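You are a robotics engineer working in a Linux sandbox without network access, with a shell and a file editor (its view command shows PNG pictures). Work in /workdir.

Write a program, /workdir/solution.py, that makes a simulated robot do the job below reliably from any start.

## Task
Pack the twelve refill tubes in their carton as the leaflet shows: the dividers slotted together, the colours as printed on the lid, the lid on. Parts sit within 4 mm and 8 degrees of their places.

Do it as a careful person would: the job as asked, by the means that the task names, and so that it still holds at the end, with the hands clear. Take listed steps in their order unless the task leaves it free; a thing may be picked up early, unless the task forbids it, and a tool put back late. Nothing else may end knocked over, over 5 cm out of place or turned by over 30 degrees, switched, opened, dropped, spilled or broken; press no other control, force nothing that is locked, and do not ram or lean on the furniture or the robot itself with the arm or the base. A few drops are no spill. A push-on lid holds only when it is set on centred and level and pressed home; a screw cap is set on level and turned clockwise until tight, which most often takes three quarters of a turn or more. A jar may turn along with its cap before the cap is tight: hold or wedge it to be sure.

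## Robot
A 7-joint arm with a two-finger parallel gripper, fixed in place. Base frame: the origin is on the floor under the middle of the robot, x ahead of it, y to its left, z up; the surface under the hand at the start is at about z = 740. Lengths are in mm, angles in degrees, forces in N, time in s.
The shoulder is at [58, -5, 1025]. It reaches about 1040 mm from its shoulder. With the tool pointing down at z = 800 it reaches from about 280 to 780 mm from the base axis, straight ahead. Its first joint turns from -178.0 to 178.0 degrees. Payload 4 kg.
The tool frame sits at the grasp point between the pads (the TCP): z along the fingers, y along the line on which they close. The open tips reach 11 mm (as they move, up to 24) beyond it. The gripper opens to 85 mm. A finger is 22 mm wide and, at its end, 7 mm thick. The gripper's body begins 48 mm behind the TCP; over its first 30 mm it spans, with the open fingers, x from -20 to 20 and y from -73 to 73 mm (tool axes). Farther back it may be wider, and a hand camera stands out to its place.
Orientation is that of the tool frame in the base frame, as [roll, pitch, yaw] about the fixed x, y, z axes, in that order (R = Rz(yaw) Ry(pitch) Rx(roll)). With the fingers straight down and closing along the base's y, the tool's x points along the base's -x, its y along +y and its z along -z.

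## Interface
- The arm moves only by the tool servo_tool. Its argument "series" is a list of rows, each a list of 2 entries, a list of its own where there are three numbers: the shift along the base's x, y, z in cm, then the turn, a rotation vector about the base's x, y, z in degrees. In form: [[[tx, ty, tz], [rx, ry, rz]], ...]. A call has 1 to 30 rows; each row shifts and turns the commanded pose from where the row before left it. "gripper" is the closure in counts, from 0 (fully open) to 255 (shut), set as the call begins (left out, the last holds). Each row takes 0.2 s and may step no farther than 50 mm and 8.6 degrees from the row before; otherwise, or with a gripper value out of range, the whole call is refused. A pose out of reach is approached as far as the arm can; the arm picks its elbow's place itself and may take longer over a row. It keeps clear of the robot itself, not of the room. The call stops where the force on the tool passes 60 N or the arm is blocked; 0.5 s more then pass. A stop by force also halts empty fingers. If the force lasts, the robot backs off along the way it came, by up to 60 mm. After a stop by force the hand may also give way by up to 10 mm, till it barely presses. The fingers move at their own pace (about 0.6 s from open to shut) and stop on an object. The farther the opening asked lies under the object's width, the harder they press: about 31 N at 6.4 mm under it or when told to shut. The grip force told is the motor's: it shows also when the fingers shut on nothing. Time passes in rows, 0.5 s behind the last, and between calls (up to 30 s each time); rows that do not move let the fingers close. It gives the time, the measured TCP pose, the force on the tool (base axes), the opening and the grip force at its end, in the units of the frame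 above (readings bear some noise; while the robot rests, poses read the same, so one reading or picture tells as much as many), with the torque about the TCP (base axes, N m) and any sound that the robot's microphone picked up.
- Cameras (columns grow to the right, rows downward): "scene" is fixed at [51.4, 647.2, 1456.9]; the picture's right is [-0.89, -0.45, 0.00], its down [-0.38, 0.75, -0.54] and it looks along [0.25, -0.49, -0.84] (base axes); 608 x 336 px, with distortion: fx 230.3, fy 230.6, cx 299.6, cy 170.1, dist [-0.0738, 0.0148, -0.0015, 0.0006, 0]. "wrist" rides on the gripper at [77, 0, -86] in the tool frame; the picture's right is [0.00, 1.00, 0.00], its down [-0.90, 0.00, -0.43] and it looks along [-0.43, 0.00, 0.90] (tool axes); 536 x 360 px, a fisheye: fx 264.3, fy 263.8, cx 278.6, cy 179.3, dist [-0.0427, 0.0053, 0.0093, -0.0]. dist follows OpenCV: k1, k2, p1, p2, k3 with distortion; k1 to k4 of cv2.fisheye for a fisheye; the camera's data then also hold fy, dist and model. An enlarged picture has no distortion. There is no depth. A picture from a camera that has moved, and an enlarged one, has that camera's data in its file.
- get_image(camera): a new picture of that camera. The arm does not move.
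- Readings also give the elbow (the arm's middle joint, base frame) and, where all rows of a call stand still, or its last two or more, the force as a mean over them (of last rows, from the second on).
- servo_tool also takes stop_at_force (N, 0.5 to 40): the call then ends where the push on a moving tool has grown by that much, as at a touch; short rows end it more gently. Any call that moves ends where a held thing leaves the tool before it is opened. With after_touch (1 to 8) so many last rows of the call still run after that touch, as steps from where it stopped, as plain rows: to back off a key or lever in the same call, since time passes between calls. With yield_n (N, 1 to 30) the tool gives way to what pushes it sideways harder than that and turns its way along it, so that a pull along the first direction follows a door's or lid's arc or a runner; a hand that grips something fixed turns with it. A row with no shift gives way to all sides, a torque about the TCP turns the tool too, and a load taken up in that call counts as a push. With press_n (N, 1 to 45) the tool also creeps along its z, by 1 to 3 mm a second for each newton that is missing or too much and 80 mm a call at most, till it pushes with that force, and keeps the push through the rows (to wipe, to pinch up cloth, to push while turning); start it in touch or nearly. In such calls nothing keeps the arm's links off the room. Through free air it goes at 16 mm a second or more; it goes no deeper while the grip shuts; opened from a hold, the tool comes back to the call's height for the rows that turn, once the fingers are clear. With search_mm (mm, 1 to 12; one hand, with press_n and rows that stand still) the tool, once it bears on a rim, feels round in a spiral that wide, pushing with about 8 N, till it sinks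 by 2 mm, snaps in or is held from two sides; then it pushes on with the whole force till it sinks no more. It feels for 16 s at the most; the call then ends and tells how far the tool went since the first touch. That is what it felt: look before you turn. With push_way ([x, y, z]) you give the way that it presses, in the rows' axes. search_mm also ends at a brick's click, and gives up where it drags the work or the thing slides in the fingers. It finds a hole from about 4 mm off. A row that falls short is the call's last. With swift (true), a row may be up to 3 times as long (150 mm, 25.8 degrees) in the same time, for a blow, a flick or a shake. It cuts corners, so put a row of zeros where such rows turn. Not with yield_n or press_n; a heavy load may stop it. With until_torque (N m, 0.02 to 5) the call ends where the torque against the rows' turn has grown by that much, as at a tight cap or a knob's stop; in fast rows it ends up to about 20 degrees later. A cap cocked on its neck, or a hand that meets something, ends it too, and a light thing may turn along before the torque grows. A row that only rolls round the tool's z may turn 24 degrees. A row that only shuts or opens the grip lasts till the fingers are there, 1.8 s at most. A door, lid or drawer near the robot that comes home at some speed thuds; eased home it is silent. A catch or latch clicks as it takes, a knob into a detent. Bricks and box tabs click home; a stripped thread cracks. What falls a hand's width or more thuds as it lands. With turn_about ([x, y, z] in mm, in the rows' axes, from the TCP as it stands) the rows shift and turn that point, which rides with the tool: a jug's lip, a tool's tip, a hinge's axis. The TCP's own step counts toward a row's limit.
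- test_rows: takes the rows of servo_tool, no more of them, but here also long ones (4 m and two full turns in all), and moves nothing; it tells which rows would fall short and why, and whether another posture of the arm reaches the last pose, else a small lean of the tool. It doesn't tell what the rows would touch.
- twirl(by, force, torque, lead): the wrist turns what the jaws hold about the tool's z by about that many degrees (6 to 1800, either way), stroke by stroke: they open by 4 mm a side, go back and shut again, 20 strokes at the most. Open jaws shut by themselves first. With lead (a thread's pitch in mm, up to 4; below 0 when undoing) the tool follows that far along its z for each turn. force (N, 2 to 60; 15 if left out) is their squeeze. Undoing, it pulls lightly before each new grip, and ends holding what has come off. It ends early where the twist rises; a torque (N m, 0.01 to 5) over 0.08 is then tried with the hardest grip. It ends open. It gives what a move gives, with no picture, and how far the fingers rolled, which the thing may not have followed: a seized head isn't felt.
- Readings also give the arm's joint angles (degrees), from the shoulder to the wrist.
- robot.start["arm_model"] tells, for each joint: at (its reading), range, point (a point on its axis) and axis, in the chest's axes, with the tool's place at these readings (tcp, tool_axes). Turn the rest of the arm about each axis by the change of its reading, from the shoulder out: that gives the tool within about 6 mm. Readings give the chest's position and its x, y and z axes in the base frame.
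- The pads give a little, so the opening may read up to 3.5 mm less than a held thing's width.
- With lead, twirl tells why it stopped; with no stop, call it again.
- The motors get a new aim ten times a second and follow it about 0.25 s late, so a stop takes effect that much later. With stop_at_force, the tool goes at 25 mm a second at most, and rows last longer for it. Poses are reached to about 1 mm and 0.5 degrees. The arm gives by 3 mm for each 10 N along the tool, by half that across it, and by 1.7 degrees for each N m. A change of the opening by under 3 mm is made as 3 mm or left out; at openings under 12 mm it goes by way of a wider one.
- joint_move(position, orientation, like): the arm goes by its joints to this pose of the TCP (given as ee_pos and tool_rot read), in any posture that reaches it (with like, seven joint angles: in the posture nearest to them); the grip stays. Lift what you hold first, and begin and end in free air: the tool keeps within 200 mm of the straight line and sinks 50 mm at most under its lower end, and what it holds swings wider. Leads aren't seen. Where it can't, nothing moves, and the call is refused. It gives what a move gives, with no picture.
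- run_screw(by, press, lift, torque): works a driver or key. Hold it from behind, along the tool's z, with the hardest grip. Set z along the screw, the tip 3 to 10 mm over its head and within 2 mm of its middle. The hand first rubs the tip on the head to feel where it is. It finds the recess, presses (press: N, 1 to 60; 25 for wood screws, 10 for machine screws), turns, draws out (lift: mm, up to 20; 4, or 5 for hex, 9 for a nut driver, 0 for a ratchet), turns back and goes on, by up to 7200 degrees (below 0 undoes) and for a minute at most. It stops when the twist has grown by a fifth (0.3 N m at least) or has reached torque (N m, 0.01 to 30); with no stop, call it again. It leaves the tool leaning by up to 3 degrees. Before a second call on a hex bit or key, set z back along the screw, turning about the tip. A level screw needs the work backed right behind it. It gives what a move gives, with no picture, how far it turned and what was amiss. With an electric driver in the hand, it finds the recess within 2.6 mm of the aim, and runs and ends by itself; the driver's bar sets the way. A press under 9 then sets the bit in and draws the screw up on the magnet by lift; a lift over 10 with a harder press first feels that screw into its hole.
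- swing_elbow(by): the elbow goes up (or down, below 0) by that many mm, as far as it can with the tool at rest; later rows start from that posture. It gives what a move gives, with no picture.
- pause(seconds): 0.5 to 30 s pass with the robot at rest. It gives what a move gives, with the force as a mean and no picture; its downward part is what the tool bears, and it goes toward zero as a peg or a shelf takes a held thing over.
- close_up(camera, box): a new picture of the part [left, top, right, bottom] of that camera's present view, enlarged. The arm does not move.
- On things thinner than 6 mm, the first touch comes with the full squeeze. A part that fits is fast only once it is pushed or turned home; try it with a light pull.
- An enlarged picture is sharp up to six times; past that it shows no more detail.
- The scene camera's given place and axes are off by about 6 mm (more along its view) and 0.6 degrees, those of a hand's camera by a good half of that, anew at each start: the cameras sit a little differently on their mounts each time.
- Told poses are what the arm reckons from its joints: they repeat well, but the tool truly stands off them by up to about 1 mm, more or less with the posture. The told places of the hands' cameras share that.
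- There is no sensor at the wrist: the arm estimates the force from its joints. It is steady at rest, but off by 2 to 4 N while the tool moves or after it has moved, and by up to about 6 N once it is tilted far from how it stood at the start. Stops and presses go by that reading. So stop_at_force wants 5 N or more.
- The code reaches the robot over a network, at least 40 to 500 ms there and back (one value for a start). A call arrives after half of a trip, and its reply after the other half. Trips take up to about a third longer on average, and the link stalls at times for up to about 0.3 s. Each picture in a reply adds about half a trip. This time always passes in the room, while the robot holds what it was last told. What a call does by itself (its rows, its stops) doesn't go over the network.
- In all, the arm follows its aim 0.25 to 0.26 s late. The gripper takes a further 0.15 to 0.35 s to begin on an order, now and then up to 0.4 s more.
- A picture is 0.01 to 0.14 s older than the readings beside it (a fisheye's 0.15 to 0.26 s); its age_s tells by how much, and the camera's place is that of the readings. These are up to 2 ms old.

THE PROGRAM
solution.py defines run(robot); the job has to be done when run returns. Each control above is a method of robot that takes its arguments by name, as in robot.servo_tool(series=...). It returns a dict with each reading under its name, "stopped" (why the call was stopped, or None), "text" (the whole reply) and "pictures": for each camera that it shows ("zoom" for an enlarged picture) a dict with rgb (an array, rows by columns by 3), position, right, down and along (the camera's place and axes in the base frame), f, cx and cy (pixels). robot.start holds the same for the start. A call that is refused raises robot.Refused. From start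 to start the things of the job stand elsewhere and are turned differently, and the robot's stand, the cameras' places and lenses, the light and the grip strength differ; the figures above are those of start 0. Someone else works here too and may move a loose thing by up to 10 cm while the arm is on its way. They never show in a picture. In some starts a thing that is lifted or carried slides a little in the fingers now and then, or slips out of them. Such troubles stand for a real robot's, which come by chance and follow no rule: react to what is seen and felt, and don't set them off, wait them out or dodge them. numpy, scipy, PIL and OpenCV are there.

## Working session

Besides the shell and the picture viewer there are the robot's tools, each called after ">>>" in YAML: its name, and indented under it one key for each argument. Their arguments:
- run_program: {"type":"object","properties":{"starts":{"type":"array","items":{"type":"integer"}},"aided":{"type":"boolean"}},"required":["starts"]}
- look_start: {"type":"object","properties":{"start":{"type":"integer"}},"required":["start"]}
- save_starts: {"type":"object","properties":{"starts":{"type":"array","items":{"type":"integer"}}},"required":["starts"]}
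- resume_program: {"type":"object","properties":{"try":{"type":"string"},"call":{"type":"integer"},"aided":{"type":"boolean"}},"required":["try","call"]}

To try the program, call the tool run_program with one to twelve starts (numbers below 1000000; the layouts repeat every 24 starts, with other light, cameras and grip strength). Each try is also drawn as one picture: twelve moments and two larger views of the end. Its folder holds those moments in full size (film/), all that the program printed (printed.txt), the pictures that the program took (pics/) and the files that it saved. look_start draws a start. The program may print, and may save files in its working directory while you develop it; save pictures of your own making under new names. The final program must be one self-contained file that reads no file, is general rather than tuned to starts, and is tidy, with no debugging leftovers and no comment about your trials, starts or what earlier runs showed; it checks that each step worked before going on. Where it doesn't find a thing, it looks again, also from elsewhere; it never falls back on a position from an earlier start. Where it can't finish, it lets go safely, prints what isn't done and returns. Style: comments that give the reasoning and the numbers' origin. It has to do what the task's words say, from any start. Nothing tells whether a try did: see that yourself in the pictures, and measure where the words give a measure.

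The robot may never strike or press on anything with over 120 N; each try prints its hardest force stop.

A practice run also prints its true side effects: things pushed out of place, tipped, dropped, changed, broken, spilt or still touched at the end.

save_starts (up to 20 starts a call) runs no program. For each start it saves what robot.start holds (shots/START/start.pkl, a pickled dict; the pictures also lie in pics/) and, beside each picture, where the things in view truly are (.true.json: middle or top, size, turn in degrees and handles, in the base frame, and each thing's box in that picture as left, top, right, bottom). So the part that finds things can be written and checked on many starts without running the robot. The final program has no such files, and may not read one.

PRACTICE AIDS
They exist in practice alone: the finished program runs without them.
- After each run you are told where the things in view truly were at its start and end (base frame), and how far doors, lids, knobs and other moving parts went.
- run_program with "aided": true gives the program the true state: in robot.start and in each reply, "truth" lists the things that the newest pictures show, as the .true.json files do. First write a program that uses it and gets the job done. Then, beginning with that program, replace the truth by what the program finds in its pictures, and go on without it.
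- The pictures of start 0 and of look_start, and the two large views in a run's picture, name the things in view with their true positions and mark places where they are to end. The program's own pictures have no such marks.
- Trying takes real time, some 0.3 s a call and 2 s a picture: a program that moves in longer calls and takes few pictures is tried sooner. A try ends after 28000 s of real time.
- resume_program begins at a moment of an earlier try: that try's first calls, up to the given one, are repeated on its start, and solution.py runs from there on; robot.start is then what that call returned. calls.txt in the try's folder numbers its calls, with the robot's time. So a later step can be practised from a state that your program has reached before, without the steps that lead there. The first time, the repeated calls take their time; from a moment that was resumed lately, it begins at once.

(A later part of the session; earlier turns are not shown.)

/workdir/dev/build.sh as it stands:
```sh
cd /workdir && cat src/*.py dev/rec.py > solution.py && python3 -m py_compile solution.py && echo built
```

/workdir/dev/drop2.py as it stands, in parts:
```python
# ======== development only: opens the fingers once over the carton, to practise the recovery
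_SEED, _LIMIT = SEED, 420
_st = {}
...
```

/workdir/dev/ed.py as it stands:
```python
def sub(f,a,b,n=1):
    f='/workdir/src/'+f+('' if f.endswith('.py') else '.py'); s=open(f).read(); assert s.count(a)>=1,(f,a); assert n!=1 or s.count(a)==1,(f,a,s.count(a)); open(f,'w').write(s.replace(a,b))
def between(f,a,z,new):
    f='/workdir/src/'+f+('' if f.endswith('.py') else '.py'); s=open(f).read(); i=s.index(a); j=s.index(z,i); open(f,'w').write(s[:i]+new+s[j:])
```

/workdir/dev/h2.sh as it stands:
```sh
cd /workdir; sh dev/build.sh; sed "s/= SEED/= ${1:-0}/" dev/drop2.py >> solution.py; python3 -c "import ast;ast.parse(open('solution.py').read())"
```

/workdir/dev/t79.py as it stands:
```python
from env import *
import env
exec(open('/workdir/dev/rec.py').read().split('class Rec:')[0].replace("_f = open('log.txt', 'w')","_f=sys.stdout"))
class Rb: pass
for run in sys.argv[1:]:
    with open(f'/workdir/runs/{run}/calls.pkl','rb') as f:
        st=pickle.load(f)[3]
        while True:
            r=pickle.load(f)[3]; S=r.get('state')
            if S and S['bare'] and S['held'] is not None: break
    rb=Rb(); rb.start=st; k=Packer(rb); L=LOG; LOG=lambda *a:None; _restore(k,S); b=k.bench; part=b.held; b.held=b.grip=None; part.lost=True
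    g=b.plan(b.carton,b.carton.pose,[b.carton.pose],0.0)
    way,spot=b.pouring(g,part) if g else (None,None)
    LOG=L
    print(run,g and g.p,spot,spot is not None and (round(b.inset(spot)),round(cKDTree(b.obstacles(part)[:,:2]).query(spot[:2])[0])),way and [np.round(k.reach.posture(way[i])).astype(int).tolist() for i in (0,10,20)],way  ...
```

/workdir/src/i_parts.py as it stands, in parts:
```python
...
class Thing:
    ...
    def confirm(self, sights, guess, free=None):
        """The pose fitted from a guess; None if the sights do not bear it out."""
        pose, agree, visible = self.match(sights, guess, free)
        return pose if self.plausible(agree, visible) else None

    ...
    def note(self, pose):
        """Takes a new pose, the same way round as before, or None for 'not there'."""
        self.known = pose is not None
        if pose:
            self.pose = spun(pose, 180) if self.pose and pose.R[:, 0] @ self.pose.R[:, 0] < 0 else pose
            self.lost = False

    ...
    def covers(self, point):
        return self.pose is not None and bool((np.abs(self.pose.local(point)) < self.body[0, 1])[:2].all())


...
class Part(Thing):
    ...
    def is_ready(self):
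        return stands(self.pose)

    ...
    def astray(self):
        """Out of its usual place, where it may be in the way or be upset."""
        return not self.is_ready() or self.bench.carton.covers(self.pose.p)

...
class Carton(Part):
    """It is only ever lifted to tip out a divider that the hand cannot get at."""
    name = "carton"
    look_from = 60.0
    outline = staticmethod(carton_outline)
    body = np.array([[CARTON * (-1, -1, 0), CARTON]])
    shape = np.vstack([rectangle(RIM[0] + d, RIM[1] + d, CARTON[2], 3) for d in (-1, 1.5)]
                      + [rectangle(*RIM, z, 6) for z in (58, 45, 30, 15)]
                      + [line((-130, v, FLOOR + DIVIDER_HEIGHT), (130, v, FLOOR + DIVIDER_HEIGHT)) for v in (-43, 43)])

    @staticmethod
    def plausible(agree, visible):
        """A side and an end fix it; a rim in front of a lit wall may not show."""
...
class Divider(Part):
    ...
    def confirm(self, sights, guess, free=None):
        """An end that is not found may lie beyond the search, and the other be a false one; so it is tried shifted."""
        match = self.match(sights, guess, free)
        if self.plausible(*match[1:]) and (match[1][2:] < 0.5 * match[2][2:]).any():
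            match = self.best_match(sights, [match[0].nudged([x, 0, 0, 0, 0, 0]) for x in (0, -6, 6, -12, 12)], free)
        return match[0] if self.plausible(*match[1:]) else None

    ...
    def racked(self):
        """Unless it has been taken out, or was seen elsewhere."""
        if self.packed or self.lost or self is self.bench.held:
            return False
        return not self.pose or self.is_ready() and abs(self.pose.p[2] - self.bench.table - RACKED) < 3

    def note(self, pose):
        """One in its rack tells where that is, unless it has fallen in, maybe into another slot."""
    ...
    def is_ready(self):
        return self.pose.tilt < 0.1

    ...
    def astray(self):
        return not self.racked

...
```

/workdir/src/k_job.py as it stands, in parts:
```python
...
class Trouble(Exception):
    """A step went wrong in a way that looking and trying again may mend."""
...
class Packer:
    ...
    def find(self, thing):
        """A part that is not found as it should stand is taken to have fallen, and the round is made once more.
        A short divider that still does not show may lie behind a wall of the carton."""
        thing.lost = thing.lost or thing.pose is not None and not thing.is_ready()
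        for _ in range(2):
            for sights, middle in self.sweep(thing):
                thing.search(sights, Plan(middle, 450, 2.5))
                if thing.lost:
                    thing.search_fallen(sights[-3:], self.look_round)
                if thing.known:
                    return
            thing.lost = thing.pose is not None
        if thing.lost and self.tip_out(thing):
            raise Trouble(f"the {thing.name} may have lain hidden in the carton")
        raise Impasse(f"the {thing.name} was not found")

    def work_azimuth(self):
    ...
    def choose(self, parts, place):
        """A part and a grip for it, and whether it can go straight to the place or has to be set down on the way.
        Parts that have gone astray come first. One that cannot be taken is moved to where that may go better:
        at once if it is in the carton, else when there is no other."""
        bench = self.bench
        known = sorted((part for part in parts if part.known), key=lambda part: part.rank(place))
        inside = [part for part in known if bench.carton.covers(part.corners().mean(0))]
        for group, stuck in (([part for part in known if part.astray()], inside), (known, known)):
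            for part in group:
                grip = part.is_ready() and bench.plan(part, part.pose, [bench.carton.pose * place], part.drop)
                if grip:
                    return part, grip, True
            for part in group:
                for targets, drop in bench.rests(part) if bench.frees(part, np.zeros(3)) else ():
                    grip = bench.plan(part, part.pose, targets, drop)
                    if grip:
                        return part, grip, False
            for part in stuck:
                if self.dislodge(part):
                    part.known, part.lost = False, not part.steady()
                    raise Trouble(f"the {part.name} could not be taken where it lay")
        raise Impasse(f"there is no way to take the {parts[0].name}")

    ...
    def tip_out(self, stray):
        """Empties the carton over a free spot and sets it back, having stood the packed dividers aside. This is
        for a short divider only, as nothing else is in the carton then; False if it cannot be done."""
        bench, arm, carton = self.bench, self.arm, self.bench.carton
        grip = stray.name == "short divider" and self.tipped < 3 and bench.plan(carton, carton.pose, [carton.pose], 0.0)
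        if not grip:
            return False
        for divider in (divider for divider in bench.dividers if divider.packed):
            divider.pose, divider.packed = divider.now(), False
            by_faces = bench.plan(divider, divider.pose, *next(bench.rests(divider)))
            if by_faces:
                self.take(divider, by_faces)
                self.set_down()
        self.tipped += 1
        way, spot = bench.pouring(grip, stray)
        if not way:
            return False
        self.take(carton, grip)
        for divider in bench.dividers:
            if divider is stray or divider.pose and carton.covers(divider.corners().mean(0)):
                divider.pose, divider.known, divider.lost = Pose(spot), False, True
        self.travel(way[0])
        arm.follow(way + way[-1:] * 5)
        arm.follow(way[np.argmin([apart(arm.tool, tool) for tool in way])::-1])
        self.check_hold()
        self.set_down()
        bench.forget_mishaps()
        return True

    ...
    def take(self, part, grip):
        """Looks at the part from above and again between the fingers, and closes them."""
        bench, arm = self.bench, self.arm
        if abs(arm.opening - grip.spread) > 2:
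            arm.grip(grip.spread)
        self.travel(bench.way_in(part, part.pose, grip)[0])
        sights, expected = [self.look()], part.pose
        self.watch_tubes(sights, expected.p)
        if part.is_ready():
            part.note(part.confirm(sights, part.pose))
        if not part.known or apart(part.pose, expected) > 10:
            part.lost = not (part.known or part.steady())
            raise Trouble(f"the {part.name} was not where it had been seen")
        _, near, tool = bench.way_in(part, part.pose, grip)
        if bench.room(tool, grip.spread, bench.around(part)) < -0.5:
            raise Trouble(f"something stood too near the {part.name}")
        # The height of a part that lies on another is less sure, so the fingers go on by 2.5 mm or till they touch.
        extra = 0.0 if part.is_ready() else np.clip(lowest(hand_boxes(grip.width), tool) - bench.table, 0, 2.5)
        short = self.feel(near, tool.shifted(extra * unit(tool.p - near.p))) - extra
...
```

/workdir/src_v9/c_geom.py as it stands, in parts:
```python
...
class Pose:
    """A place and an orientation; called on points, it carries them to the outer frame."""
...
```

View /workdir/tmp/a.png

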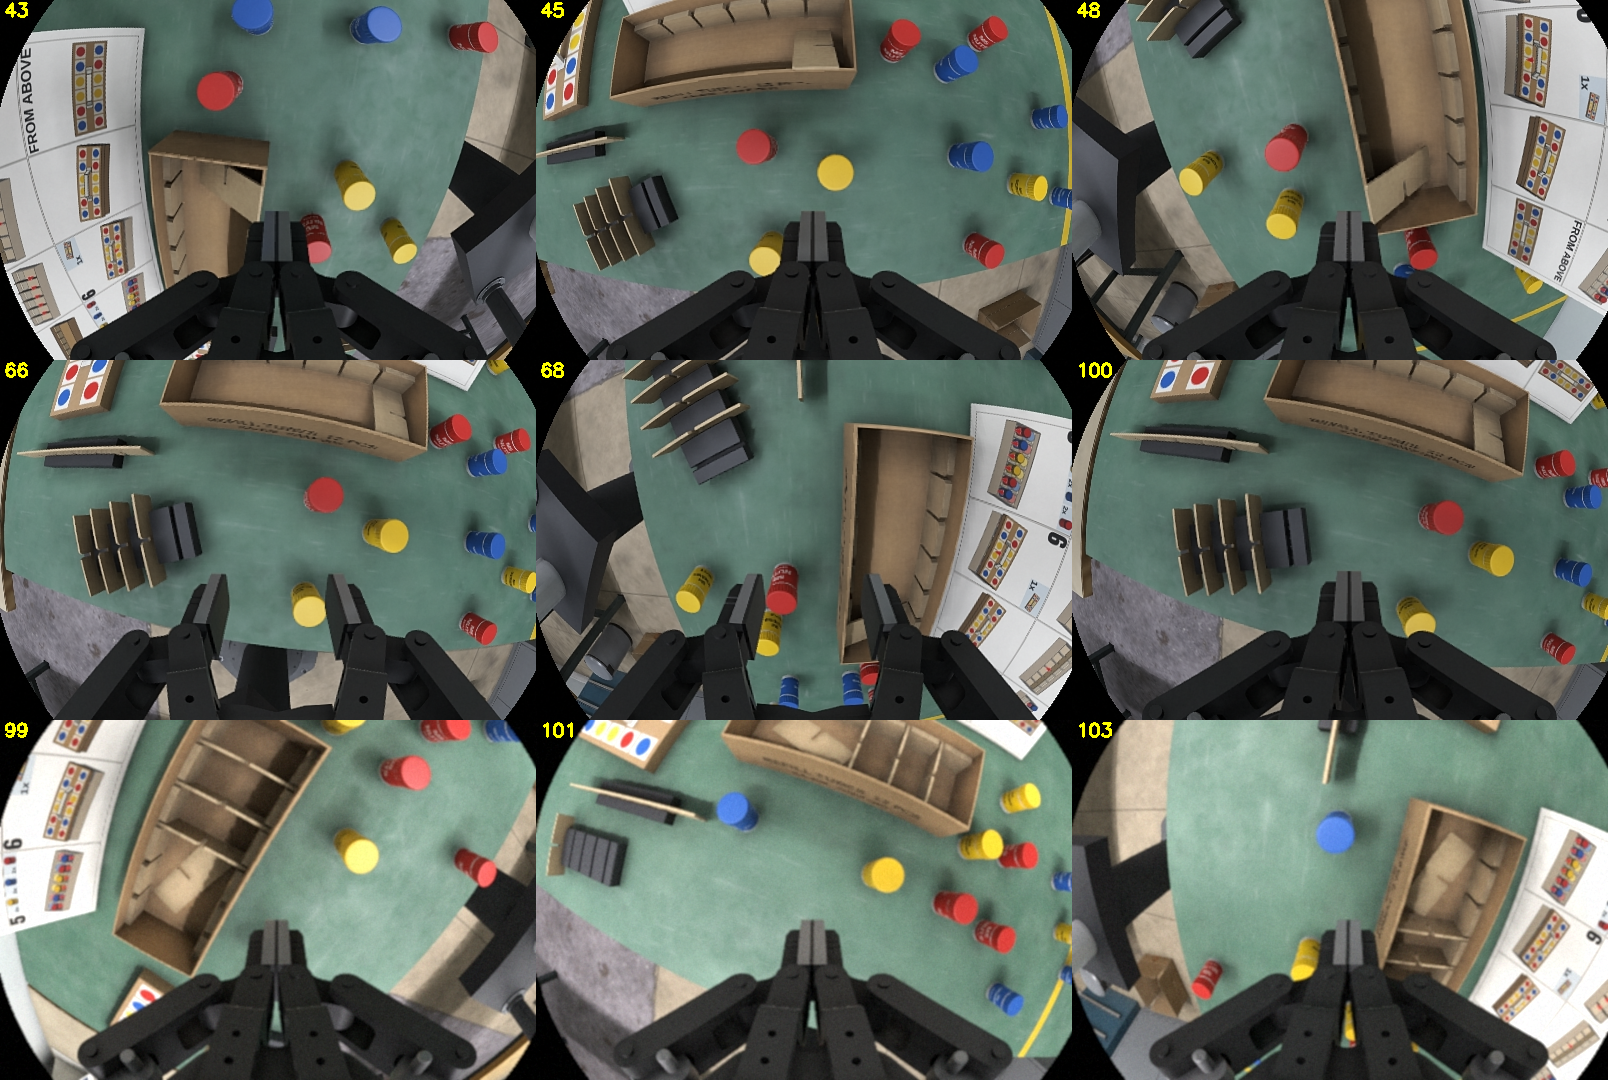

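```bash
cd /workdir/dev; cat > /tmp/e6.py <<'EOF'
from ed import *
sub('i_parts','''    name = "carton"
    look_from = 60.0
''','''    name = "carton"
''')
sub('i_parts','''        if self.packed or self.lost or self is self.bench.held:
            return False
''','''        if self.packed or self.lost or self is self.bench.held or self.pose and self.bench.carton.covers(self.pose.p):
            return False
''')
sub('k_job','''        if part.is_ready():
            part.note(part.confirm(sights, part.pose))
        if not part.known or apart''','''        if part.is_ready() and part is not bench.carton:    # whose ends hardly show from over its side
            part.note(part.confirm(sights, part.pose))
        if not part.known or apart''')
sub('k_job','''            thing.lost = thing.pose is not None
        if thing.lost and self.tip_out(thing):
            raise Trouble(f"the {thing.name} may have lain hidden in the carton")
''','''            if thing.lost and self.tip_out(thing):
                raise Trouble(f"the {thing.name} may have lain unseen in the carton")
            thing.lost = thing.pose is not None
''')
sub('k_job','''        A short divider that still does not show may lie behind a wall of the carton."""''','''        Card on card shows poorly, so a fallen short divider that is seen nowhere is sought by emptying the carton."""''')
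sub('k_job','''                divider.pose, divider.known, divider.lost = Pose(spot), False, True
''','''                divider.strays_by += np.linalg.norm(spot - divider.pose.p)  # in case it was not in there
                divider.pose, divider.known, divider.lost = Pose(spot), False, True
''')
sub('k_job','''        Parts that have gone astray come first. One that cannot be taken is moved to where that may go better:
        at once if it is in the carton, else when there is no other."""''','''        Parts in the carton come first, then others that have gone astray. One that cannot be taken is moved to
        where that may go better: at once if it is in the carton, else when there is no other."""''')
sub('k_job','''        for group, stuck in (([part for part in known if part.astray()], inside), (known, known)):''','''        for group, stuck in ((inside, inside), ([part for part in known if part.astray()], []), (known, known)):''')
EOF
PYTHONPATH=. python3 /tmp/e6.py; sed -i 's/= SEED, 420/= SEED, 520/' drop2.py; sh h2.sh 1; python3 t79.py 058_start113 058_start116 | cut -c1-160; sh h2.sh 1
```

```text
built
plan carton P[[391.9 526.7 740.2]|[ 0.   0.  49.4]] 20.008616326516957 [  0. -20.   0.] [-8.36 51.5  72.74]
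pouring 18.287657717259115 [642.87  85.68 740.22] 125.00000000000001
058_start113 [-8.36 51.5  72.74] [642.87  85.68 740.22] (115, 105) [[91, 58, 14, 87, 136], [239, 97, -49, 63, 69], [261, 101, -87, 106, 13]] 967.0
plan carton P[[240.5 387.2 740.1]|[ 0.   0.  54.4]] 7.500001206335968 [-0. 40.  0.] [ -9.28 -51.5   71.8 ]
pouring 15.356471566262158 [487.79 206.37 740.13] 135.0
058_start116 [ -9.28 -51.5   71.8 ] [487.79 206.37 740.13] (190, 61) [[122, 68, -33, 87, 49], [169, 80, 28, 74, 109], [166, 80, 72, 106, 151]] 928.0
built
```

>>> run_program:
  starts: [204,205,207,208,212,216,233,219,213,215,221,222]
  aided: true

```text
start 204: the program ran to its end; ended at 1204 s after 524 calls; force stops 0; side effects: tc short2 is still touched; picture: runs/075_start204/film.png
truly, at the start (base frame, mm): tube carton middle [437.0, 413.0, 775.0], turned -47.0 degrees; short divider middle [94.0, 551.0, 770.0], turned 34.0 degrees; short divider middle [112.0, 525.0, 770.0], turned 34.0 degrees; short divider middle [130.0, 498.0, 770.0], turned 34.0 degrees; short divider middle [148.0, 472.0, 770.0], turned 34.0 degrees; short divider middle [166.0, 445.0, 770.0], turned 34.0 degrees; long divider middle [185.0, 601.0, 770.0], turned -47.0 degrees; red refill tube middle [448.0, 561.0, 770.0], turned -65.0 degrees; blue refill tube middle [593.0, 261.0, 770.0], turned 108.0 degrees; yellow refill tube middle [236.0, 325.0, 770.0], turned -115.0 degrees; yellow refill tube middle [784.0, 88.0, 770.0], turned -166.0 degrees; red refill tube middle [621.0, 190.0, 770.0], turned 14.0 degrees; blue refill tube middle [539.0, 483.0, 770.0], turned 68.0 degrees; blue refill tube middle [370.0, 199.0, 770.0], turned -25.0 degrees; red refill tube middle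 [619.0, 400.0, 770.0], turned 35.0 degrees; yellow refill tube middle [274.0, 437.0, 770.0], turned 172.0 degrees
truly, at the end (base frame, mm): tube carton middle [441.0, 416.0, 775.0], turned -47.0 degrees; short divider middle [94.0, 551.0, 770.0], turned 34.0 degrees; short divider middle [112.0, 524.0, 770.0], turned 34.0 degrees; short divider middle [445.0, 202.0, 862.0], turned -150.0 degrees; short divider middle [645.0, -17.0, 760.0], turned 0.0 degrees; short divider middle [646.0, 83.0, 760.0], turned 0.0 degrees; long divider middle [185.0, 601.0, 770.0], turned -47.0 degrees; red refill tube middle [448.0, 561.0, 770.0], turned -65.0 degrees; blue refill tube middle [593.0, 261.0, 770.0], turned 108.0 degrees; yellow refill tube middle [236.0, 325.0, 770.0], turned -115.0 degrees; yellow refill tube middle [784.0, 88.0, 770.0], turned -166.0 degrees; red refill tube middle [621.0, 190.0, 770.0], turned 14.0 degrees; blue refill tube middle [539.0, 483.0, 770.0], turned 68.0 degrees; blue refill tube middle [370.0, 199.0, 770.0], turned -25.0 degrees; red refill tube middle [619.0, 400.0, 770.0], turned 35.0 degrees; yellow refill tube middle [274.0, 437.0, 770.0], turned 172.0 degrees
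10 lines; ['Stopped (Impasse): LIMIT', 'Stopped (Impasse): LIMIT']

start 205: the program ran to its end; ended at 1008 s after 399 calls; force stops 0; side effects: none; picture: runs/075_start205/film.png
truly, at the start (base frame, mm): tube carton middle [346.0, 582.0, 775.0], turned -54.0 degrees; short divider middle [-80.0, 689.0, 770.0], turned 42.0 degrees; short divider middle [-59.0, 665.0, 770.0], turned 42.0 degrees; short divider middle [-37.0, 641.0, 770.0], turned 42.0 degrees; short divider middle [-16.0, 617.0, 770.0], turned 42.0 degrees; short divider middle [5.0, 593.0, 770.0], turned 42.0 degrees; long divider middle [85.0, 656.0, 770.0], turned -34.0 degrees; red refill tube middle [363.0, 388.0, 770.0], turned -134.0 degrees; blue refill tube middle [389.0, 323.0, 770.0], turned -52.0 degrees; yellow refill tube middle [691.0, 411.0, 770.0], turned -17.0 degrees; yellow refill tube middle [533.0, 130.0, 770.0], turned -84.0 degrees; red refill tube middle [588.0, 404.0, 770.0], turned 161.0 degrees; blue refill tube middle [478.0, 424.0, 770.0], turned 93.0 degrees; blue refill tube middle [651.0, 289.0, 770.0], turned 32.0 degrees; red refill tube middle [247.0, 341.0, 770.0], turned -151.0 degrees; yellow refill tube middle [467.0, 212.0, 770.0], turned 130.0 degrees
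truly, at the end (base frame, mm): tube carton middle [347.0, 583.0, 775.0], turned -54.0 degrees; short divider middle [-80.0, 690.0, 770.0], turned 41.0 degrees; short divider middle [347.0, 583.0, 763.0], turned -144.0 degrees; short divider middle [373.0, 547.0, 763.0], turned 36.0 degrees; short divider middle [398.0, 511.0, 763.0], turned 35.0 degrees; short divider middle [322.0, 619.0, 763.0], turned 35.0 degrees; long divider middle [85.0, 656.0, 770.0], turned -34.0 degrees; red refill tube middle [363.0, 388.0, 770.0], turned -134.0 degrees; blue refill tube middle [389.0, 323.0, 770.0], turned -52.0 degrees; yellow refill tube middle [691.0, 411.0, 770.0], turned -17.0 degrees; yellow refill tube middle [533.0, 130.0, 770.0], turned -84.0 degrees; red refill tube middle [590.0, 403.0, 770.0], turned 161.0 degrees; blue refill tube middle [478.0, 424.0, 770.0], turned 93.0 degrees; blue refill tube middle [651.0, 289.0, 770.0], turned 32.0 degrees; red refill tube middle [247.0, 341.0, 770.0], turned -151.0 degrees; yellow refill tube middle [467.0, 212.0, 770.0], turned 130.0 degrees
5 lines; ['Stopped (Impasse): RECOVERED [1, 1, 1, 1, 0, 0] tipped 1']

start 207: the program ran to its end; ended at 1161 s after 523 calls; force stops 0; side effects: none; picture: runs/075_start207/film.png
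truly, at the start (base frame, mm): tube carton middle [335.0, 505.0, 775.0], turned -42.0 degrees; short divider middle [17.0, 572.0, 770.0], turned 54.0 degrees; short divider middle [43.0, 553.0, 770.0], turned 54.0 degrees; short divider middle [69.0, 534.0, 770.0], turned 54.0 degrees; short divider middle [95.0, 516.0, 770.0], turned 54.0 degrees; short divider middle [121.0, 497.0, 770.0], turned 54.0 degrees; long divider middle [53.0, 698.0, 770.0], turned -51.0 degrees; red refill tube middle [516.0, 379.0, 770.0], turned -107.0 degrees; blue refill tube middle [506.0, 189.0, 770.0], turned -67.0 degrees; yellow refill tube middle [653.0, 143.0, 770.0], turned 50.0 degrees; yellow refill tube middle [488.0, 323.0, 770.0], turned 125.0 degrees; red refill tube middle [265.0, 417.0, 770.0], turned -11.0 degrees; blue refill tube middle [243.0, 303.0, 770.0], turned 138.0 degrees; blue refill tube middle [496.0, 485.0, 770.0], turned -11.0 degrees; red refill tube middle [640.0, 309.0, 770.0], turned 20.0 degrees; yellow refill tube middle [383.0, 306.0, 770.0], turned -160.0 degrees
truly, at the end (base frame, mm): tube carton middle [336.0, 501.0, 775.0], turned -42.0 degrees; short divider middle [282.0, 544.0, 766.0], turned 47.0 degrees; short divider middle [565.0, 247.0, 760.0], turned 30.0 degrees; short divider middle [526.0, 48.0, 760.0], turned 0.0 degrees; short divider middle [307.0, 348.0, 760.0], turned 60.0 degrees; short divider middle [407.0, 208.0, 760.0], turned 30.0 degrees; long divider middle [53.0, 698.0, 770.0], turned -51.0 degrees; red refill tube middle [516.0, 379.0, 770.0], turned -107.0 degrees; blue refill tube middle [506.0, 189.0, 770.0], turned -67.0 degrees; yellow refill tube middle [653.0, 143.0, 770.0], turned 50.0 degrees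; yellow refill tube middle [488.0, 323.0, 770.0], turned 125.0 degrees; red refill tube middle [265.0, 417.0, 770.0], turned -11.0 degrees; blue refill tube middle [243.0, 303.0, 770.0], turned 138.0 degrees; blue refill tube middle [496.0, 485.0, 770.0], turned -11.0 degrees; red refill tube middle [640.0, 309.0, 770.0], turned 20.0 degrees; yellow refill tube middle [383.0, 306.0, 770.0], turned -160.0 degrees
11 lines; ['Stopped (Impasse): LIMIT']

start 208: the program ran to its end; ended at 689 s after 272 calls; force stops 0; side effects: none; picture: runs/075_start208/film.png
truly, at the start (base frame, mm): tube carton middle [375.0, 480.0, 775.0], turned -46.0 degrees; short divider middle [54.0, 593.0, 770.0], turned 42.0 degrees; short divider middle [75.0, 569.0, 770.0], turned 42.0 degrees; short divider middle [97.0, 545.0, 770.0], turned 42.0 degrees; short divider middle [118.0, 521.0, 770.0], turned 42.0 degrees; short divider middle [139.0, 497.0, 770.0], turned 42.0 degrees; long divider middle [131.0, 652.0, 770.0], turned -42.0 degrees; red refill tube middle [645.0, 237.0, 770.0], turned -66.0 degrees; blue refill tube middle [782.0, 315.0, 770.0], turned -132.0 degrees; yellow refill tube middle [578.0, 406.0, 770.0], turned -174.0 degrees; yellow refill tube middle [329.0, 315.0, 770.0], turned 90.0 degrees; red refill tube middle [562.0, 15.0, 770.0], turned -152.0 degrees; blue refill tube middle [514.0, 491.0, 770.0], turned -52.0 degrees; blue refill tube middle [286.0, 366.0, 770.0], turned 101.0 degrees; red refill tube middle [697.0, 206.0, 770.0], turned 142.0 degrees; yellow refill tube middle [560.0, 166.0, 770.0], turned -125.0 degrees
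truly, at the end (base frame, mm): tube carton middle [378.0, 479.0, 775.0], turned -46.0 degrees; short divider middle [348.0, 510.0, 763.0], turned 44.0 degrees; short divider middle [379.0, 479.0, 763.0], turned 44.0 degrees; short divider middle [409.0, 447.0, 763.0], turned 44.0 degrees; short divider middle [440.0, 416.0, 763.0], turned 44.0 degrees; short divider middle [317.0, 542.0, 763.0], turned -136.0 degrees; long divider middle [131.0, 652.0, 770.0], turned -42.0 degrees; red refill tube middle [645.0, 237.0, 770.0], turned -66.0 degrees; blue refill tube middle [782.0, 315.0, 770.0], turned -132.0 degrees; yellow refill tube middle [578.0, 406.0, 770.0], turned -174.0 degrees; yellow refill tube middle [329.0, 315.0, 770.0], turned 90.0 degrees; red refill tube middle [562.0, 15.0, 770.0], turned -152.0 degrees; blue refill tube middle [514.0, 491.0, 770.0], turned -52.0 degrees; blue refill tube middle [286.0, 366.0, 770.0], turned 101.0 degrees; red refill tube middle [697.0, 206.0, 770.0], turned 142.0 degrees; yellow refill tube middle [560.0, 166.0, 770.0], turned -125.0 degrees
4 lines; ['Stopped (Impasse): RECOVERED [1, 1, 1, 1, 1, 0] tipped 1']

start 212: the program ran to its end; ended at 1162 s after 501 calls; force stops 0; side effects: none; picture: runs/075_start212/film.png
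truly, at the start (base frame, mm): tube carton middle [240.0, 387.0, 775.0], turned -126.0 degrees; short divider middle [40.0, 524.0, 770.0], turned 40.0 degrees; short divider middle [61.0, 500.0, 770.0], turned 40.0 degrees; short divider middle [81.0, 475.0, 770.0], turned 40.0 degrees; short divider middle [102.0, 451.0, 770.0], turned 40.0 degrees; short divider middle [123.0, 426.0, 770.0], turned 40.0 degrees; long divider middle [111.0, 594.0, 770.0], turned -51.0 degrees; red refill tube middle [376.0, 218.0, 770.0], turned 116.0 degrees; blue refill tube middle [452.0, 72.0, 770.0], turned 170.0 degrees; yellow refill tube middle [546.0, 261.0, 770.0], turned 90.0 degrees; yellow refill tube middle [429.0, 256.0, 770.0], turned -148.0 degrees; red refill tube middle [520.0, 342.0, 770.0], turned 32.0 degrees; blue refill tube middle [456.0, 474.0, 770.0], turned -164.0 degrees; blue refill tube middle [433.0, 143.0, 770.0], turned -85.0 degrees; red refill tube middle [575.0, 149.0, 770.0], turned -17.0 degrees; yellow refill tube middle [311.0, 297.0, 770.0], turned 82.0 degrees
truly, at the end (base frame, mm): tube carton middle [239.0, 388.0, 775.0], turned -125.0 degrees; short divider middle [264.0, 424.0, 763.0], turned 145.0 degrees; short divider middle [188.0, 316.0, 763.0], turned 145.0 degrees; short divider middle [289.0, 460.0, 763.0], turned 145.0 degrees; short divider middle [213.0, 353.0, 763.0], turned 145.0 degrees; short divider middle [238.0, 388.0, 763.0], turned 145.0 degrees; long divider middle [111.0, 594.0, 770.0], turned -51.0 degrees; red refill tube middle [376.0, 218.0, 770.0], turned 116.0 degrees; blue refill tube middle [452.0, 72.0, 770.0], turned 170.0 degrees; yellow refill tube middle [546.0, 261.0, 770.0], turned 90.0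 degrees; yellow refill tube middle [429.0, 256.0, 770.0], turned -148.0 degrees; red refill tube middle [520.0, 342.0, 770.0], turned 32.0 degrees; blue refill tube middle [456.0, 474.0, 770.0], turned -164.0 degrees; blue refill tube middle [431.0, 143.0, 770.0], turned -84.0 degrees; yellow refill tube middle [311.0, 297.0, 770.0], turned 82.0 degrees; yellow refill tube middle [684.0, 287.0, 770.0], turned -27.0 degrees
7 lines; ['Stopped (Impasse): RECOVERED [1, 1, 1, 1, 1, 0] tipped 1']

start 216: the program ran to its end; ended at 649 s after 262 calls; force stops 0; side effects: none; picture: runs/075_start216/film.png
truly, at the start (base frame, mm): tube carton middle [468.0, 501.0, 775.0], turned -47.0 degrees; short divider middle [149.0, 510.0, 770.0], turned 64.0 degrees; short divider middle [177.0, 496.0, 770.0], turned 64.0 degrees; short divider middle [206.0, 482.0, 770.0], turned 64.0 degrees; short divider middle [235.0, 468.0, 770.0], turned 64.0 degrees; short divider middle [264.0, 454.0, 770.0], turned 64.0 degrees; long divider middle [201.0, 640.0, 770.0], turned -45.0 degrees; red refill tube middle [595.0, 362.0, 770.0], turned 30.0 degrees; blue refill tube middle [668.0, 13.0, 770.0], turned -82.0 degrees; yellow refill tube middle [827.0, 397.0, 770.0], turned -45.0 degrees; yellow refill tube middle [441.0, 320.0, 770.0], turned -85.0 degrees; red refill tube middle [409.0, 391.0, 770.0], turned 156.0 degrees; blue refill tube middle [716.0, 138.0, 770.0], turned 23.0 degrees; blue refill tube middle [560.0, 216.0, 770.0], turned -140.0 degrees; red refill tube middle [499.0, 112.0, 770.0], turned 149.0 degrees; yellow refill tube middle [333.0, 312.0, 770.0], turned 88.0 degrees
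truly, at the end (base frame, mm): tube carton middle [471.0, 500.0, 775.0], turned -46.0 degrees; short divider middle [149.0, 510.0, 770.0], turned 64.0 degrees; short divider middle [177.0, 496.0, 770.0], turned 64.0 degrees; short divider middle [206.0, 482.0, 770.0], turned 64.0 degrees; short divider middle [532.0, 437.0, 763.0], turned -136.0 degrees; short divider middle [501.0, 468.0, 763.0], turned 44.0 degrees; long divider middle [201.0, 640.0, 770.0], turned -45.0 degrees; red refill tube middle [595.0, 362.0, 770.0], turned 30.0 degrees; blue refill tube middle [668.0, 13.0, 770.0], turned -82.0 degrees; yellow refill tube middle [827.0, 397.0, 770.0], turned -45.0 degrees; yellow refill tube middle [441.0, 320.0, 770.0], turned -85.0 degrees; red refill tube middle [409.0, 391.0, 770.0], turned 156.0 degrees; blue refill tube middle [716.0, 138.0, 770.0], turned 23.0 degrees; blue refill tube middle [560.0, 216.0, 770.0], turned -140.0 degrees; red refill tube middle [499.0, 112.0, 770.0], turned 149.0 degrees; yellow refill tube middle [333.0, 312.0, 770.0], turned 88.0 degrees
4 lines; ['Stopped (Impasse): RECOVERED [1, 1, 0, 0, 0, 0] tipped 1']

start 233: the program ran to its end; ended at 994 s after 439 calls; force stops 0; side effects: none; picture: runs/075_start233/film.png
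truly, at the start (base frame, mm): tube carton middle [393.0, 527.0, 775.0], turned 49.0 degrees; short divider middle [81.0, 633.0, 770.0], turned 45.0 degrees; short divider middle [103.0, 610.0, 770.0], turned 45.0 degrees; short divider middle [126.0, 587.0, 770.0], turned 45.0 degrees; short divider middle [148.0, 565.0, 770.0], turned 45.0 degrees; short divider middle [171.0, 542.0, 770.0], turned 45.0 degrees; long divider middle [171.0, 684.0, 770.0], turned -45.0 degrees; red refill tube middle [564.0, 515.0, 770.0], turned 135.0 degrees; blue refill tube middle [501.0, 414.0, 770.0], turned 130.0 degrees; yellow refill tube middle [566.0, 375.0, 770.0], turned 31.0 degrees; yellow refill tube middle [496.0, 188.0, 770.0], turned -34.0 degrees; red refill tube middle [546.0, 288.0, 770.0], turned 29.0 degrees; blue refill tube middle [396.0, 261.0, 770.0], turned 172.0 degrees; blue refill tube middle [655.0, 227.0, 770.0], turned 19.0 degrees; red refill tube middle [437.0, 216.0, 770.0], turned 1.0 degrees; yellow refill tube middle [320.0, 346.0, 770.0], turned -12.0 degrees
truly, at the end (base frame, mm): tube carton middle [394.0, 531.0, 775.0], turned 50.0 degrees; short divider middle [81.0, 632.0, 770.0], turned 45.0 degrees; short divider middle [394.0, 531.0, 763.0], turned -40.0 degrees; short divider middle [422.0, 565.0, 763.0], turned 140.0 degrees; short divider middle [337.0, 464.0, 763.0], turned 140.0 degrees; short divider middle [365.0, 498.0, 763.0], turned 140.0 degrees; long divider middle [171.0, 684.0, 770.0], turned -45.0 degrees; red refill tube middle [564.0, 515.0, 770.0], turned 135.0 degrees; blue refill tube middle [501.0, 414.0, 770.0], turned 130.0 degrees; yellow refill tube middle [566.0, 375.0, 770.0], turned 31.0 degrees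; yellow refill tube middle [496.0, 188.0, 770.0], turned -34.0 degrees; red refill tube middle [546.0, 288.0, 770.0], turned 29.0 degrees; blue refill tube middle [396.0, 261.0, 770.0], turned 172.0 degrees; blue refill tube middle [655.0, 227.0, 770.0], turned 19.0 degrees; red refill tube middle [437.0, 216.0, 770.0], turned 1.0 degrees; yellow refill tube middle [320.0, 346.0, 770.0], turned -12.0 degrees
9 lines; ['Stopped (Impasse): RECOVERED [1, 1, 1, 1, 0, 0] tipped 1']

start 219: the program ran to its end; ended at 376 s after 151 calls; force stops 0; side effects: none; picture: runs/075_start219/film.png
truly, at the start (base frame, mm): tube carton middle [251.0, 402.0, 775.0], turned 63.0 degrees; short divider middle [-56.0, 603.0, 770.0], turned 55.0 degrees; short divider middle [-30.0, 585.0, 770.0], turned 55.0 degrees; short divider middle [-3.0, 566.0, 770.0], turned 55.0 degrees; short divider middle [23.0, 548.0, 770.0], turned 55.0 degrees; short divider middle [49.0, 529.0, 770.0], turned 55.0 degrees; long divider middle [91.0, 643.0, 770.0], turned -44.0 degrees; red refill tube middle [448.0, 69.0, 770.0], turned -106.0 degrees; blue refill tube middle [523.0, 47.0, 770.0], turned 132.0 degrees; yellow refill tube middle [787.0, 273.0, 770.0], turned 77.0 degrees; yellow refill tube middle [478.0, 263.0, 770.0], turned 136.0 degrees; red refill tube middle [541.0, 235.0, 770.0], turned 176.0 degrees; blue refill tube middle [600.0, 188.0, 770.0], turned 103.0 degrees; blue refill tube middle [519.0, 415.0, 770.0], turned -3.0 degrees; red refill tube middle [527.0, -24.0, 770.0], turned 157.0 degrees; yellow refill tube middle [524.0, 306.0, 770.0], turned -54.0 degrees
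truly, at the end (base frame, mm): tube carton middle [251.0, 403.0, 775.0], turned 63.0 degrees; short divider middle [-55.0, 603.0, 770.0], turned 55.0 degrees; short divider middle [-29.0, 584.0, 770.0], turned 55.0 degrees; short divider middle [-3.0, 566.0, 770.0], turned 55.0 degrees; short divider middle [23.0, 547.0, 770.0], turned 55.0 degrees; short divider middle [210.0, 325.0, 763.0], turned 153.0 degrees; long divider middle [91.0, 643.0, 770.0], turned -44.0 degrees; red refill tube middle [448.0, 69.0, 770.0], turned -106.0 degrees; blue refill tube middle [523.0, 47.0, 770.0], turned 132.0 degrees; yellow refill tube middle [787.0, 273.0, 770.0], turned 77.0 degrees; yellow refill tube middle [478.0, 263.0, 770.0], turned 136.0 degrees; red refill tube middle [541.0, 235.0, 770.0], turned 176.0 degrees; blue refill tube middle [600.0, 188.0, 770.0], turned 103.0 degrees; blue refill tube middle [519.0, 415.0, 770.0], turned -3.0 degrees; red refill tube middle [527.0, -24.0, 770.0], turned 157.0 degrees; yellow refill tube middle [524.0, 306.0, 770.0], turned -54.0 degrees
4 lines; ['Stopped (Impasse): RECOVERED [1, 0, 0, 0, 0, 0] tipped 1']

start 213: the program ran to its end; ended at 1346 s after 525 calls; force stops 0; side effects: none; picture: runs/075_start213/film.png
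truly, at the start (base frame, mm): tube carton middle [342.0, 472.0, 775.0], turned 94.0 degrees; short divider middle [17.0, 640.0, 770.0], turned 53.0 degrees; short divider middle [42.0, 621.0, 770.0], turned 53.0 degrees; short divider middle [68.0, 602.0, 770.0], turned 53.0 degrees; short divider middle [93.0, 582.0, 770.0], turned 53.0 degrees; short divider middle [119.0, 563.0, 770.0], turned 53.0 degrees; long divider middle [99.0, 750.0, 770.0], turned -58.0 degrees; red refill tube middle [441.0, 282.0, 770.0], turned 69.0 degrees; blue refill tube middle [605.0, 262.0, 770.0], turned 92.0 degrees; yellow refill tube middle [612.0, 396.0, 770.0], turned -163.0 degrees; yellow refill tube middle [434.0, 177.0, 770.0], turned -19.0 degrees; red refill tube middle [549.0, 60.0, 770.0], turned -3.0 degrees; blue refill tube middle [640.0, 339.0, 770.0], turned 29.0 degrees; blue refill tube middle [651.0, 519.0, 770.0], turned 32.0 degrees; red refill tube middle [684.0, 144.0, 770.0], turned 85.0 degrees; yellow refill tube middle [210.0, 359.0, 770.0], turned -179.0 degrees
truly, at the end (base frame, mm): tube carton middle [341.0, 474.0, 775.0], turned 94.0 degrees; short divider middle [338.0, 518.0, 763.0], turned 4.0 degrees; short divider middle [344.0, 430.0, 763.0], turned 3.0 degrees; short divider middle [60.0, 543.0, 741.0], turned 147.0 degrees; short divider middle [341.0, 474.0, 763.0], turned 3.0 degrees; short divider middle [347.0, 386.0, 763.0], turned 4.0 degrees; long divider middle [99.0, 750.0, 770.0], turned -58.0 degrees; red refill tube middle [441.0, 282.0, 770.0], turned 69.0 degrees; blue refill tube middle [605.0, 262.0, 770.0], turned 92.0 degrees; yellow refill tube middle [612.0, 396.0, 770.0], turned -163.0 degrees; yellow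 refill tube middle [434.0, 177.0, 770.0], turned -19.0 degrees; red refill tube middle [549.0, 60.0, 770.0], turned -3.0 degrees; blue refill tube middle [640.0, 339.0, 770.0], turned 29.0 degrees; blue refill tube middle [651.0, 519.0, 770.0], turned 32.0 degrees; red refill tube middle [684.0, 144.0, 770.0], turned 85.0 degrees; yellow refill tube middle [210.0, 359.0, 770.0], turned -179.0 degrees
13 lines; ['Stopped (Impasse): LIMIT']

start 215: the program ran to its end; ended at 1417 s after 513 calls; force stops 0; side effects: none; picture: runs/075_start215/film.png
truly, at the start (base frame, mm): tube carton middle [460.0, -511.0, 775.0], turned 177.0 degrees; short divider middle [764.0, -343.0, 770.0], turned -99.0 degrees; short divider middle [732.0, -338.0, 770.0], turned -99.0 degrees; short divider middle [701.0, -333.0, 770.0], turned -99.0 degrees; short divider middle [669.0, -329.0, 770.0], turned -99.0 degrees; short divider middle [637.0, -324.0, 770.0], turned -99.0 degrees; long divider middle [759.0, -443.0, 770.0], turned 177.0 degrees; red refill tube middle [35.0, -308.0, 770.0], turned 4.0 degrees; blue refill tube middle [43.0, -496.0, 770.0], turned 25.0 degrees; yellow refill tube middle [384.0, -403.0, 770.0], turned 143.0 degrees; yellow refill tube middle [173.0, -564.0, 770.0], turned 4.0 degrees; red refill tube middle [175.0, -492.0, 770.0], turned -179.0 degrees; blue refill tube middle [215.0, -376.0, 770.0], turned -77.0 degrees; blue refill tube middle [280.0, -454.0, 770.0], turned -63.0 degrees; red refill tube middle [115.0, -410.0, 770.0], turned 66.0 degrees; yellow refill tube middle [554.0, -294.0, 770.0], turned -33.0 degrees
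truly, at the end (base frame, mm): tube carton middle [462.0, -514.0, 775.0], turned 175.0 degrees; short divider middle [765.0, -344.0, 770.0], turned -99.0 degrees; short divider middle [418.0, -510.0, 763.0], turned 84.0 degrees; short divider middle [462.0, -514.0, 763.0], turned 85.0 degrees; short divider middle [506.0, -519.0, 763.0], turned 85.0 degrees; short divider middle [550.0, -523.0, 763.0], turned -96.0 degrees; long divider middle [759.0, -443.0, 770.0], turned 177.0 degrees; red refill tube middle [35.0, -308.0, 770.0], turned 4.0 degrees; blue refill tube middle [43.0, -496.0, 770.0], turned 25.0 degrees; yellow refill tube middle [384.0, -403.0, 770.0], turned 143.0 degrees; yellow refill tube middle [173.0, -564.0, 770.0], turned 4.0 degrees; red refill tube middle [175.0, -492.0, 770.0], turned -179.0 degrees; blue refill tube middle [215.0, -376.0, 770.0], turned -77.0 degrees; blue refill tube middle [280.0, -454.0, 770.0], turned -63.0 degrees; red refill tube middle [115.0, -410.0, 770.0], turned 66.0 degrees; yellow refill tube middle [554.0, -294.0, 770.0], turned -33.0 degrees
10 lines; ['Stopped (Impasse): RECOVERED [0, 1, 1, 1, 1, 0] tipped 1']

start 221: the program ran to its end; ended at 370 s after 179 calls; force stops 0; side effects: none; picture: runs/075_start221/film.png
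truly, at the start (base frame, mm): tube carton middle [578.0, 160.0, 775.0], turned -83.0 degrees; short divider middle [397.0, 539.0, 770.0], turned -10.0 degrees; short divider middle [391.0, 507.0, 770.0], turned -10.0 degrees; short divider middle [385.0, 476.0, 770.0], turned -10.0 degrees; short divider middle [379.0, 445.0, 770.0], turned -10.0 degrees; short divider middle [373.0, 413.0, 770.0], turned -10.0 degrees; long divider middle [496.0, 469.0, 770.0], turned -81.0 degrees; red refill tube middle [327.0, -106.0, 770.0], turned -176.0 degrees; blue refill tube middle [513.0, -247.0, 770.0], turned 4.0 degrees; yellow refill tube middle [654.0, -257.0, 770.0], turned 115.0 degrees; yellow refill tube middle [330.0, -271.0, 770.0], turned -76.0 degrees; red refill tube middle [378.0, -48.0, 770.0], turned -41.0 degrees; blue refill tube middle [483.0, -86.0, 770.0], turned -100.0 degrees; blue refill tube middle [566.0, -150.0, 770.0], turned 49.0 degrees; red refill tube middle [371.0, -192.0, 770.0], turned 103.0 degrees; yellow refill tube middle [383.0, 157.0, 770.0], turned 157.0 degrees
truly, at the end (base frame, mm): tube carton middle [579.0, 160.0, 775.0], turned -83.0 degrees; short divider middle [396.0, 539.0, 770.0], turned -10.0 degrees; short divider middle [391.0, 508.0, 770.0], turned -10.0 degrees; short divider middle [385.0, 476.0, 770.0], turned -10.0 degrees; short divider middle [584.0, 117.0, 763.0], turned -173.0 degrees; short divider middle [589.0, 73.0, 763.0], turned 7.0 degrees; long divider middle [496.0, 469.0, 770.0], turned -81.0 degrees; red refill tube middle [327.0, -106.0, 770.0], turned -176.0 degrees; blue refill tube middle [513.0, -247.0, 770.0], turned 4.0 degrees; yellow refill tube middle [654.0, -257.0, 770.0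], turned 115.0 degrees; yellow refill tube middle [330.0, -271.0, 770.0], turned -76.0 degrees; red refill tube middle [378.0, -48.0, 770.0], turned -41.0 degrees; blue refill tube middle [483.0, -86.0, 770.0], turned -100.0 degrees; blue refill tube middle [566.0, -150.0, 770.0], turned 49.0 degrees; red refill tube middle [371.0, -192.0, 770.0], turned 103.0 degrees; yellow refill tube middle [383.0, 157.0, 770.0], turned 157.0 degrees
6 lines; ['Stopped (Impasse): RECOVERED [1, 1, 0, 0, 0, 0] tipped 0']

start 222: the program ran to its end; ended at 533 s after 201 calls; force stops 0; side effects: none; picture: runs/075_start222/film.png
truly, at the start (base frame, mm): tube carton middle [232.0, 496.0, 775.0], turned -43.0 degrees; short divider middle [-74.0, 620.0, 770.0], turned 41.0 degrees; short divider middle [-53.0, 596.0, 770.0], turned 41.0 degrees; short divider middle [-32.0, 572.0, 770.0], turned 41.0 degrees; short divider middle [-11.0, 548.0, 770.0], turned 41.0 degrees; short divider middle [10.0, 524.0, 770.0], turned 41.0 degrees; long divider middle [-6.0, 697.0, 770.0], turned -43.0 degrees; red refill tube middle [553.0, 255.0, 770.0], turned 144.0 degrees; blue refill tube middle [425.0, 306.0, 770.0], turned -40.0 degrees; yellow refill tube middle [585.0, 195.0, 770.0], turned 41.0 degrees; yellow refill tube middle [428.0, 103.0, 770.0], turned 70.0 degrees; red refill tube middle [374.0, 182.0, 770.0], turned -60.0 degrees; blue refill tube middle [103.0, 452.0, 770.0], turned 135.0 degrees; blue refill tube middle [283.0, 307.0, 770.0], turned -171.0 degrees; red refill tube middle [504.0, 215.0, 770.0], turned -25.0 degrees; yellow refill tube middle [310.0, 598.0, 770.0], turned -152.0 degrees
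truly, at the end (base frame, mm): tube carton middle [233.0, 494.0, 775.0], turned -43.0 degrees; short divider middle [-74.0, 620.0, 770.0], turned 41.0 degrees; short divider middle [-53.0, 596.0, 770.0], turned 41.0 degrees; short divider middle [-32.0, 572.0, 770.0], turned 41.0 degrees; short divider middle [297.0, 434.0, 763.0], turned -134.0 degrees; short divider middle [265.0, 463.0, 763.0], turned 47.0 degrees; long divider middle [-6.0, 697.0, 770.0], turned -43.0 degrees; red refill tube middle [553.0, 255.0, 770.0], turned 144.0 degrees; blue refill tube middle [425.0, 306.0, 770.0], turned -40.0 degrees; yellow refill tube middle [585.0, 195.0, 770.0], turned 41.0 degrees; yellow refill tube middle [428.0, 103.0, 770.0], turned 70.0 degrees; red refill tube middle [374.0, 182.0, 770.0], turned -60.0 degrees; blue refill tube middle [103.0, 452.0, 770.0], turned 135.0 degrees; blue refill tube middle [283.0, 307.0, 770.0], turned -171.0 degrees; red refill tube middle [504.0, 215.0, 770.0], turned -25.0 degrees; yellow refill tube middle [310.0, 598.0, 770.0], turned -152.0 degrees
4 lines; ['Stopped (Impasse): RECOVERED [1, 1, 0, 0, 0, 0] tipped 1']
```

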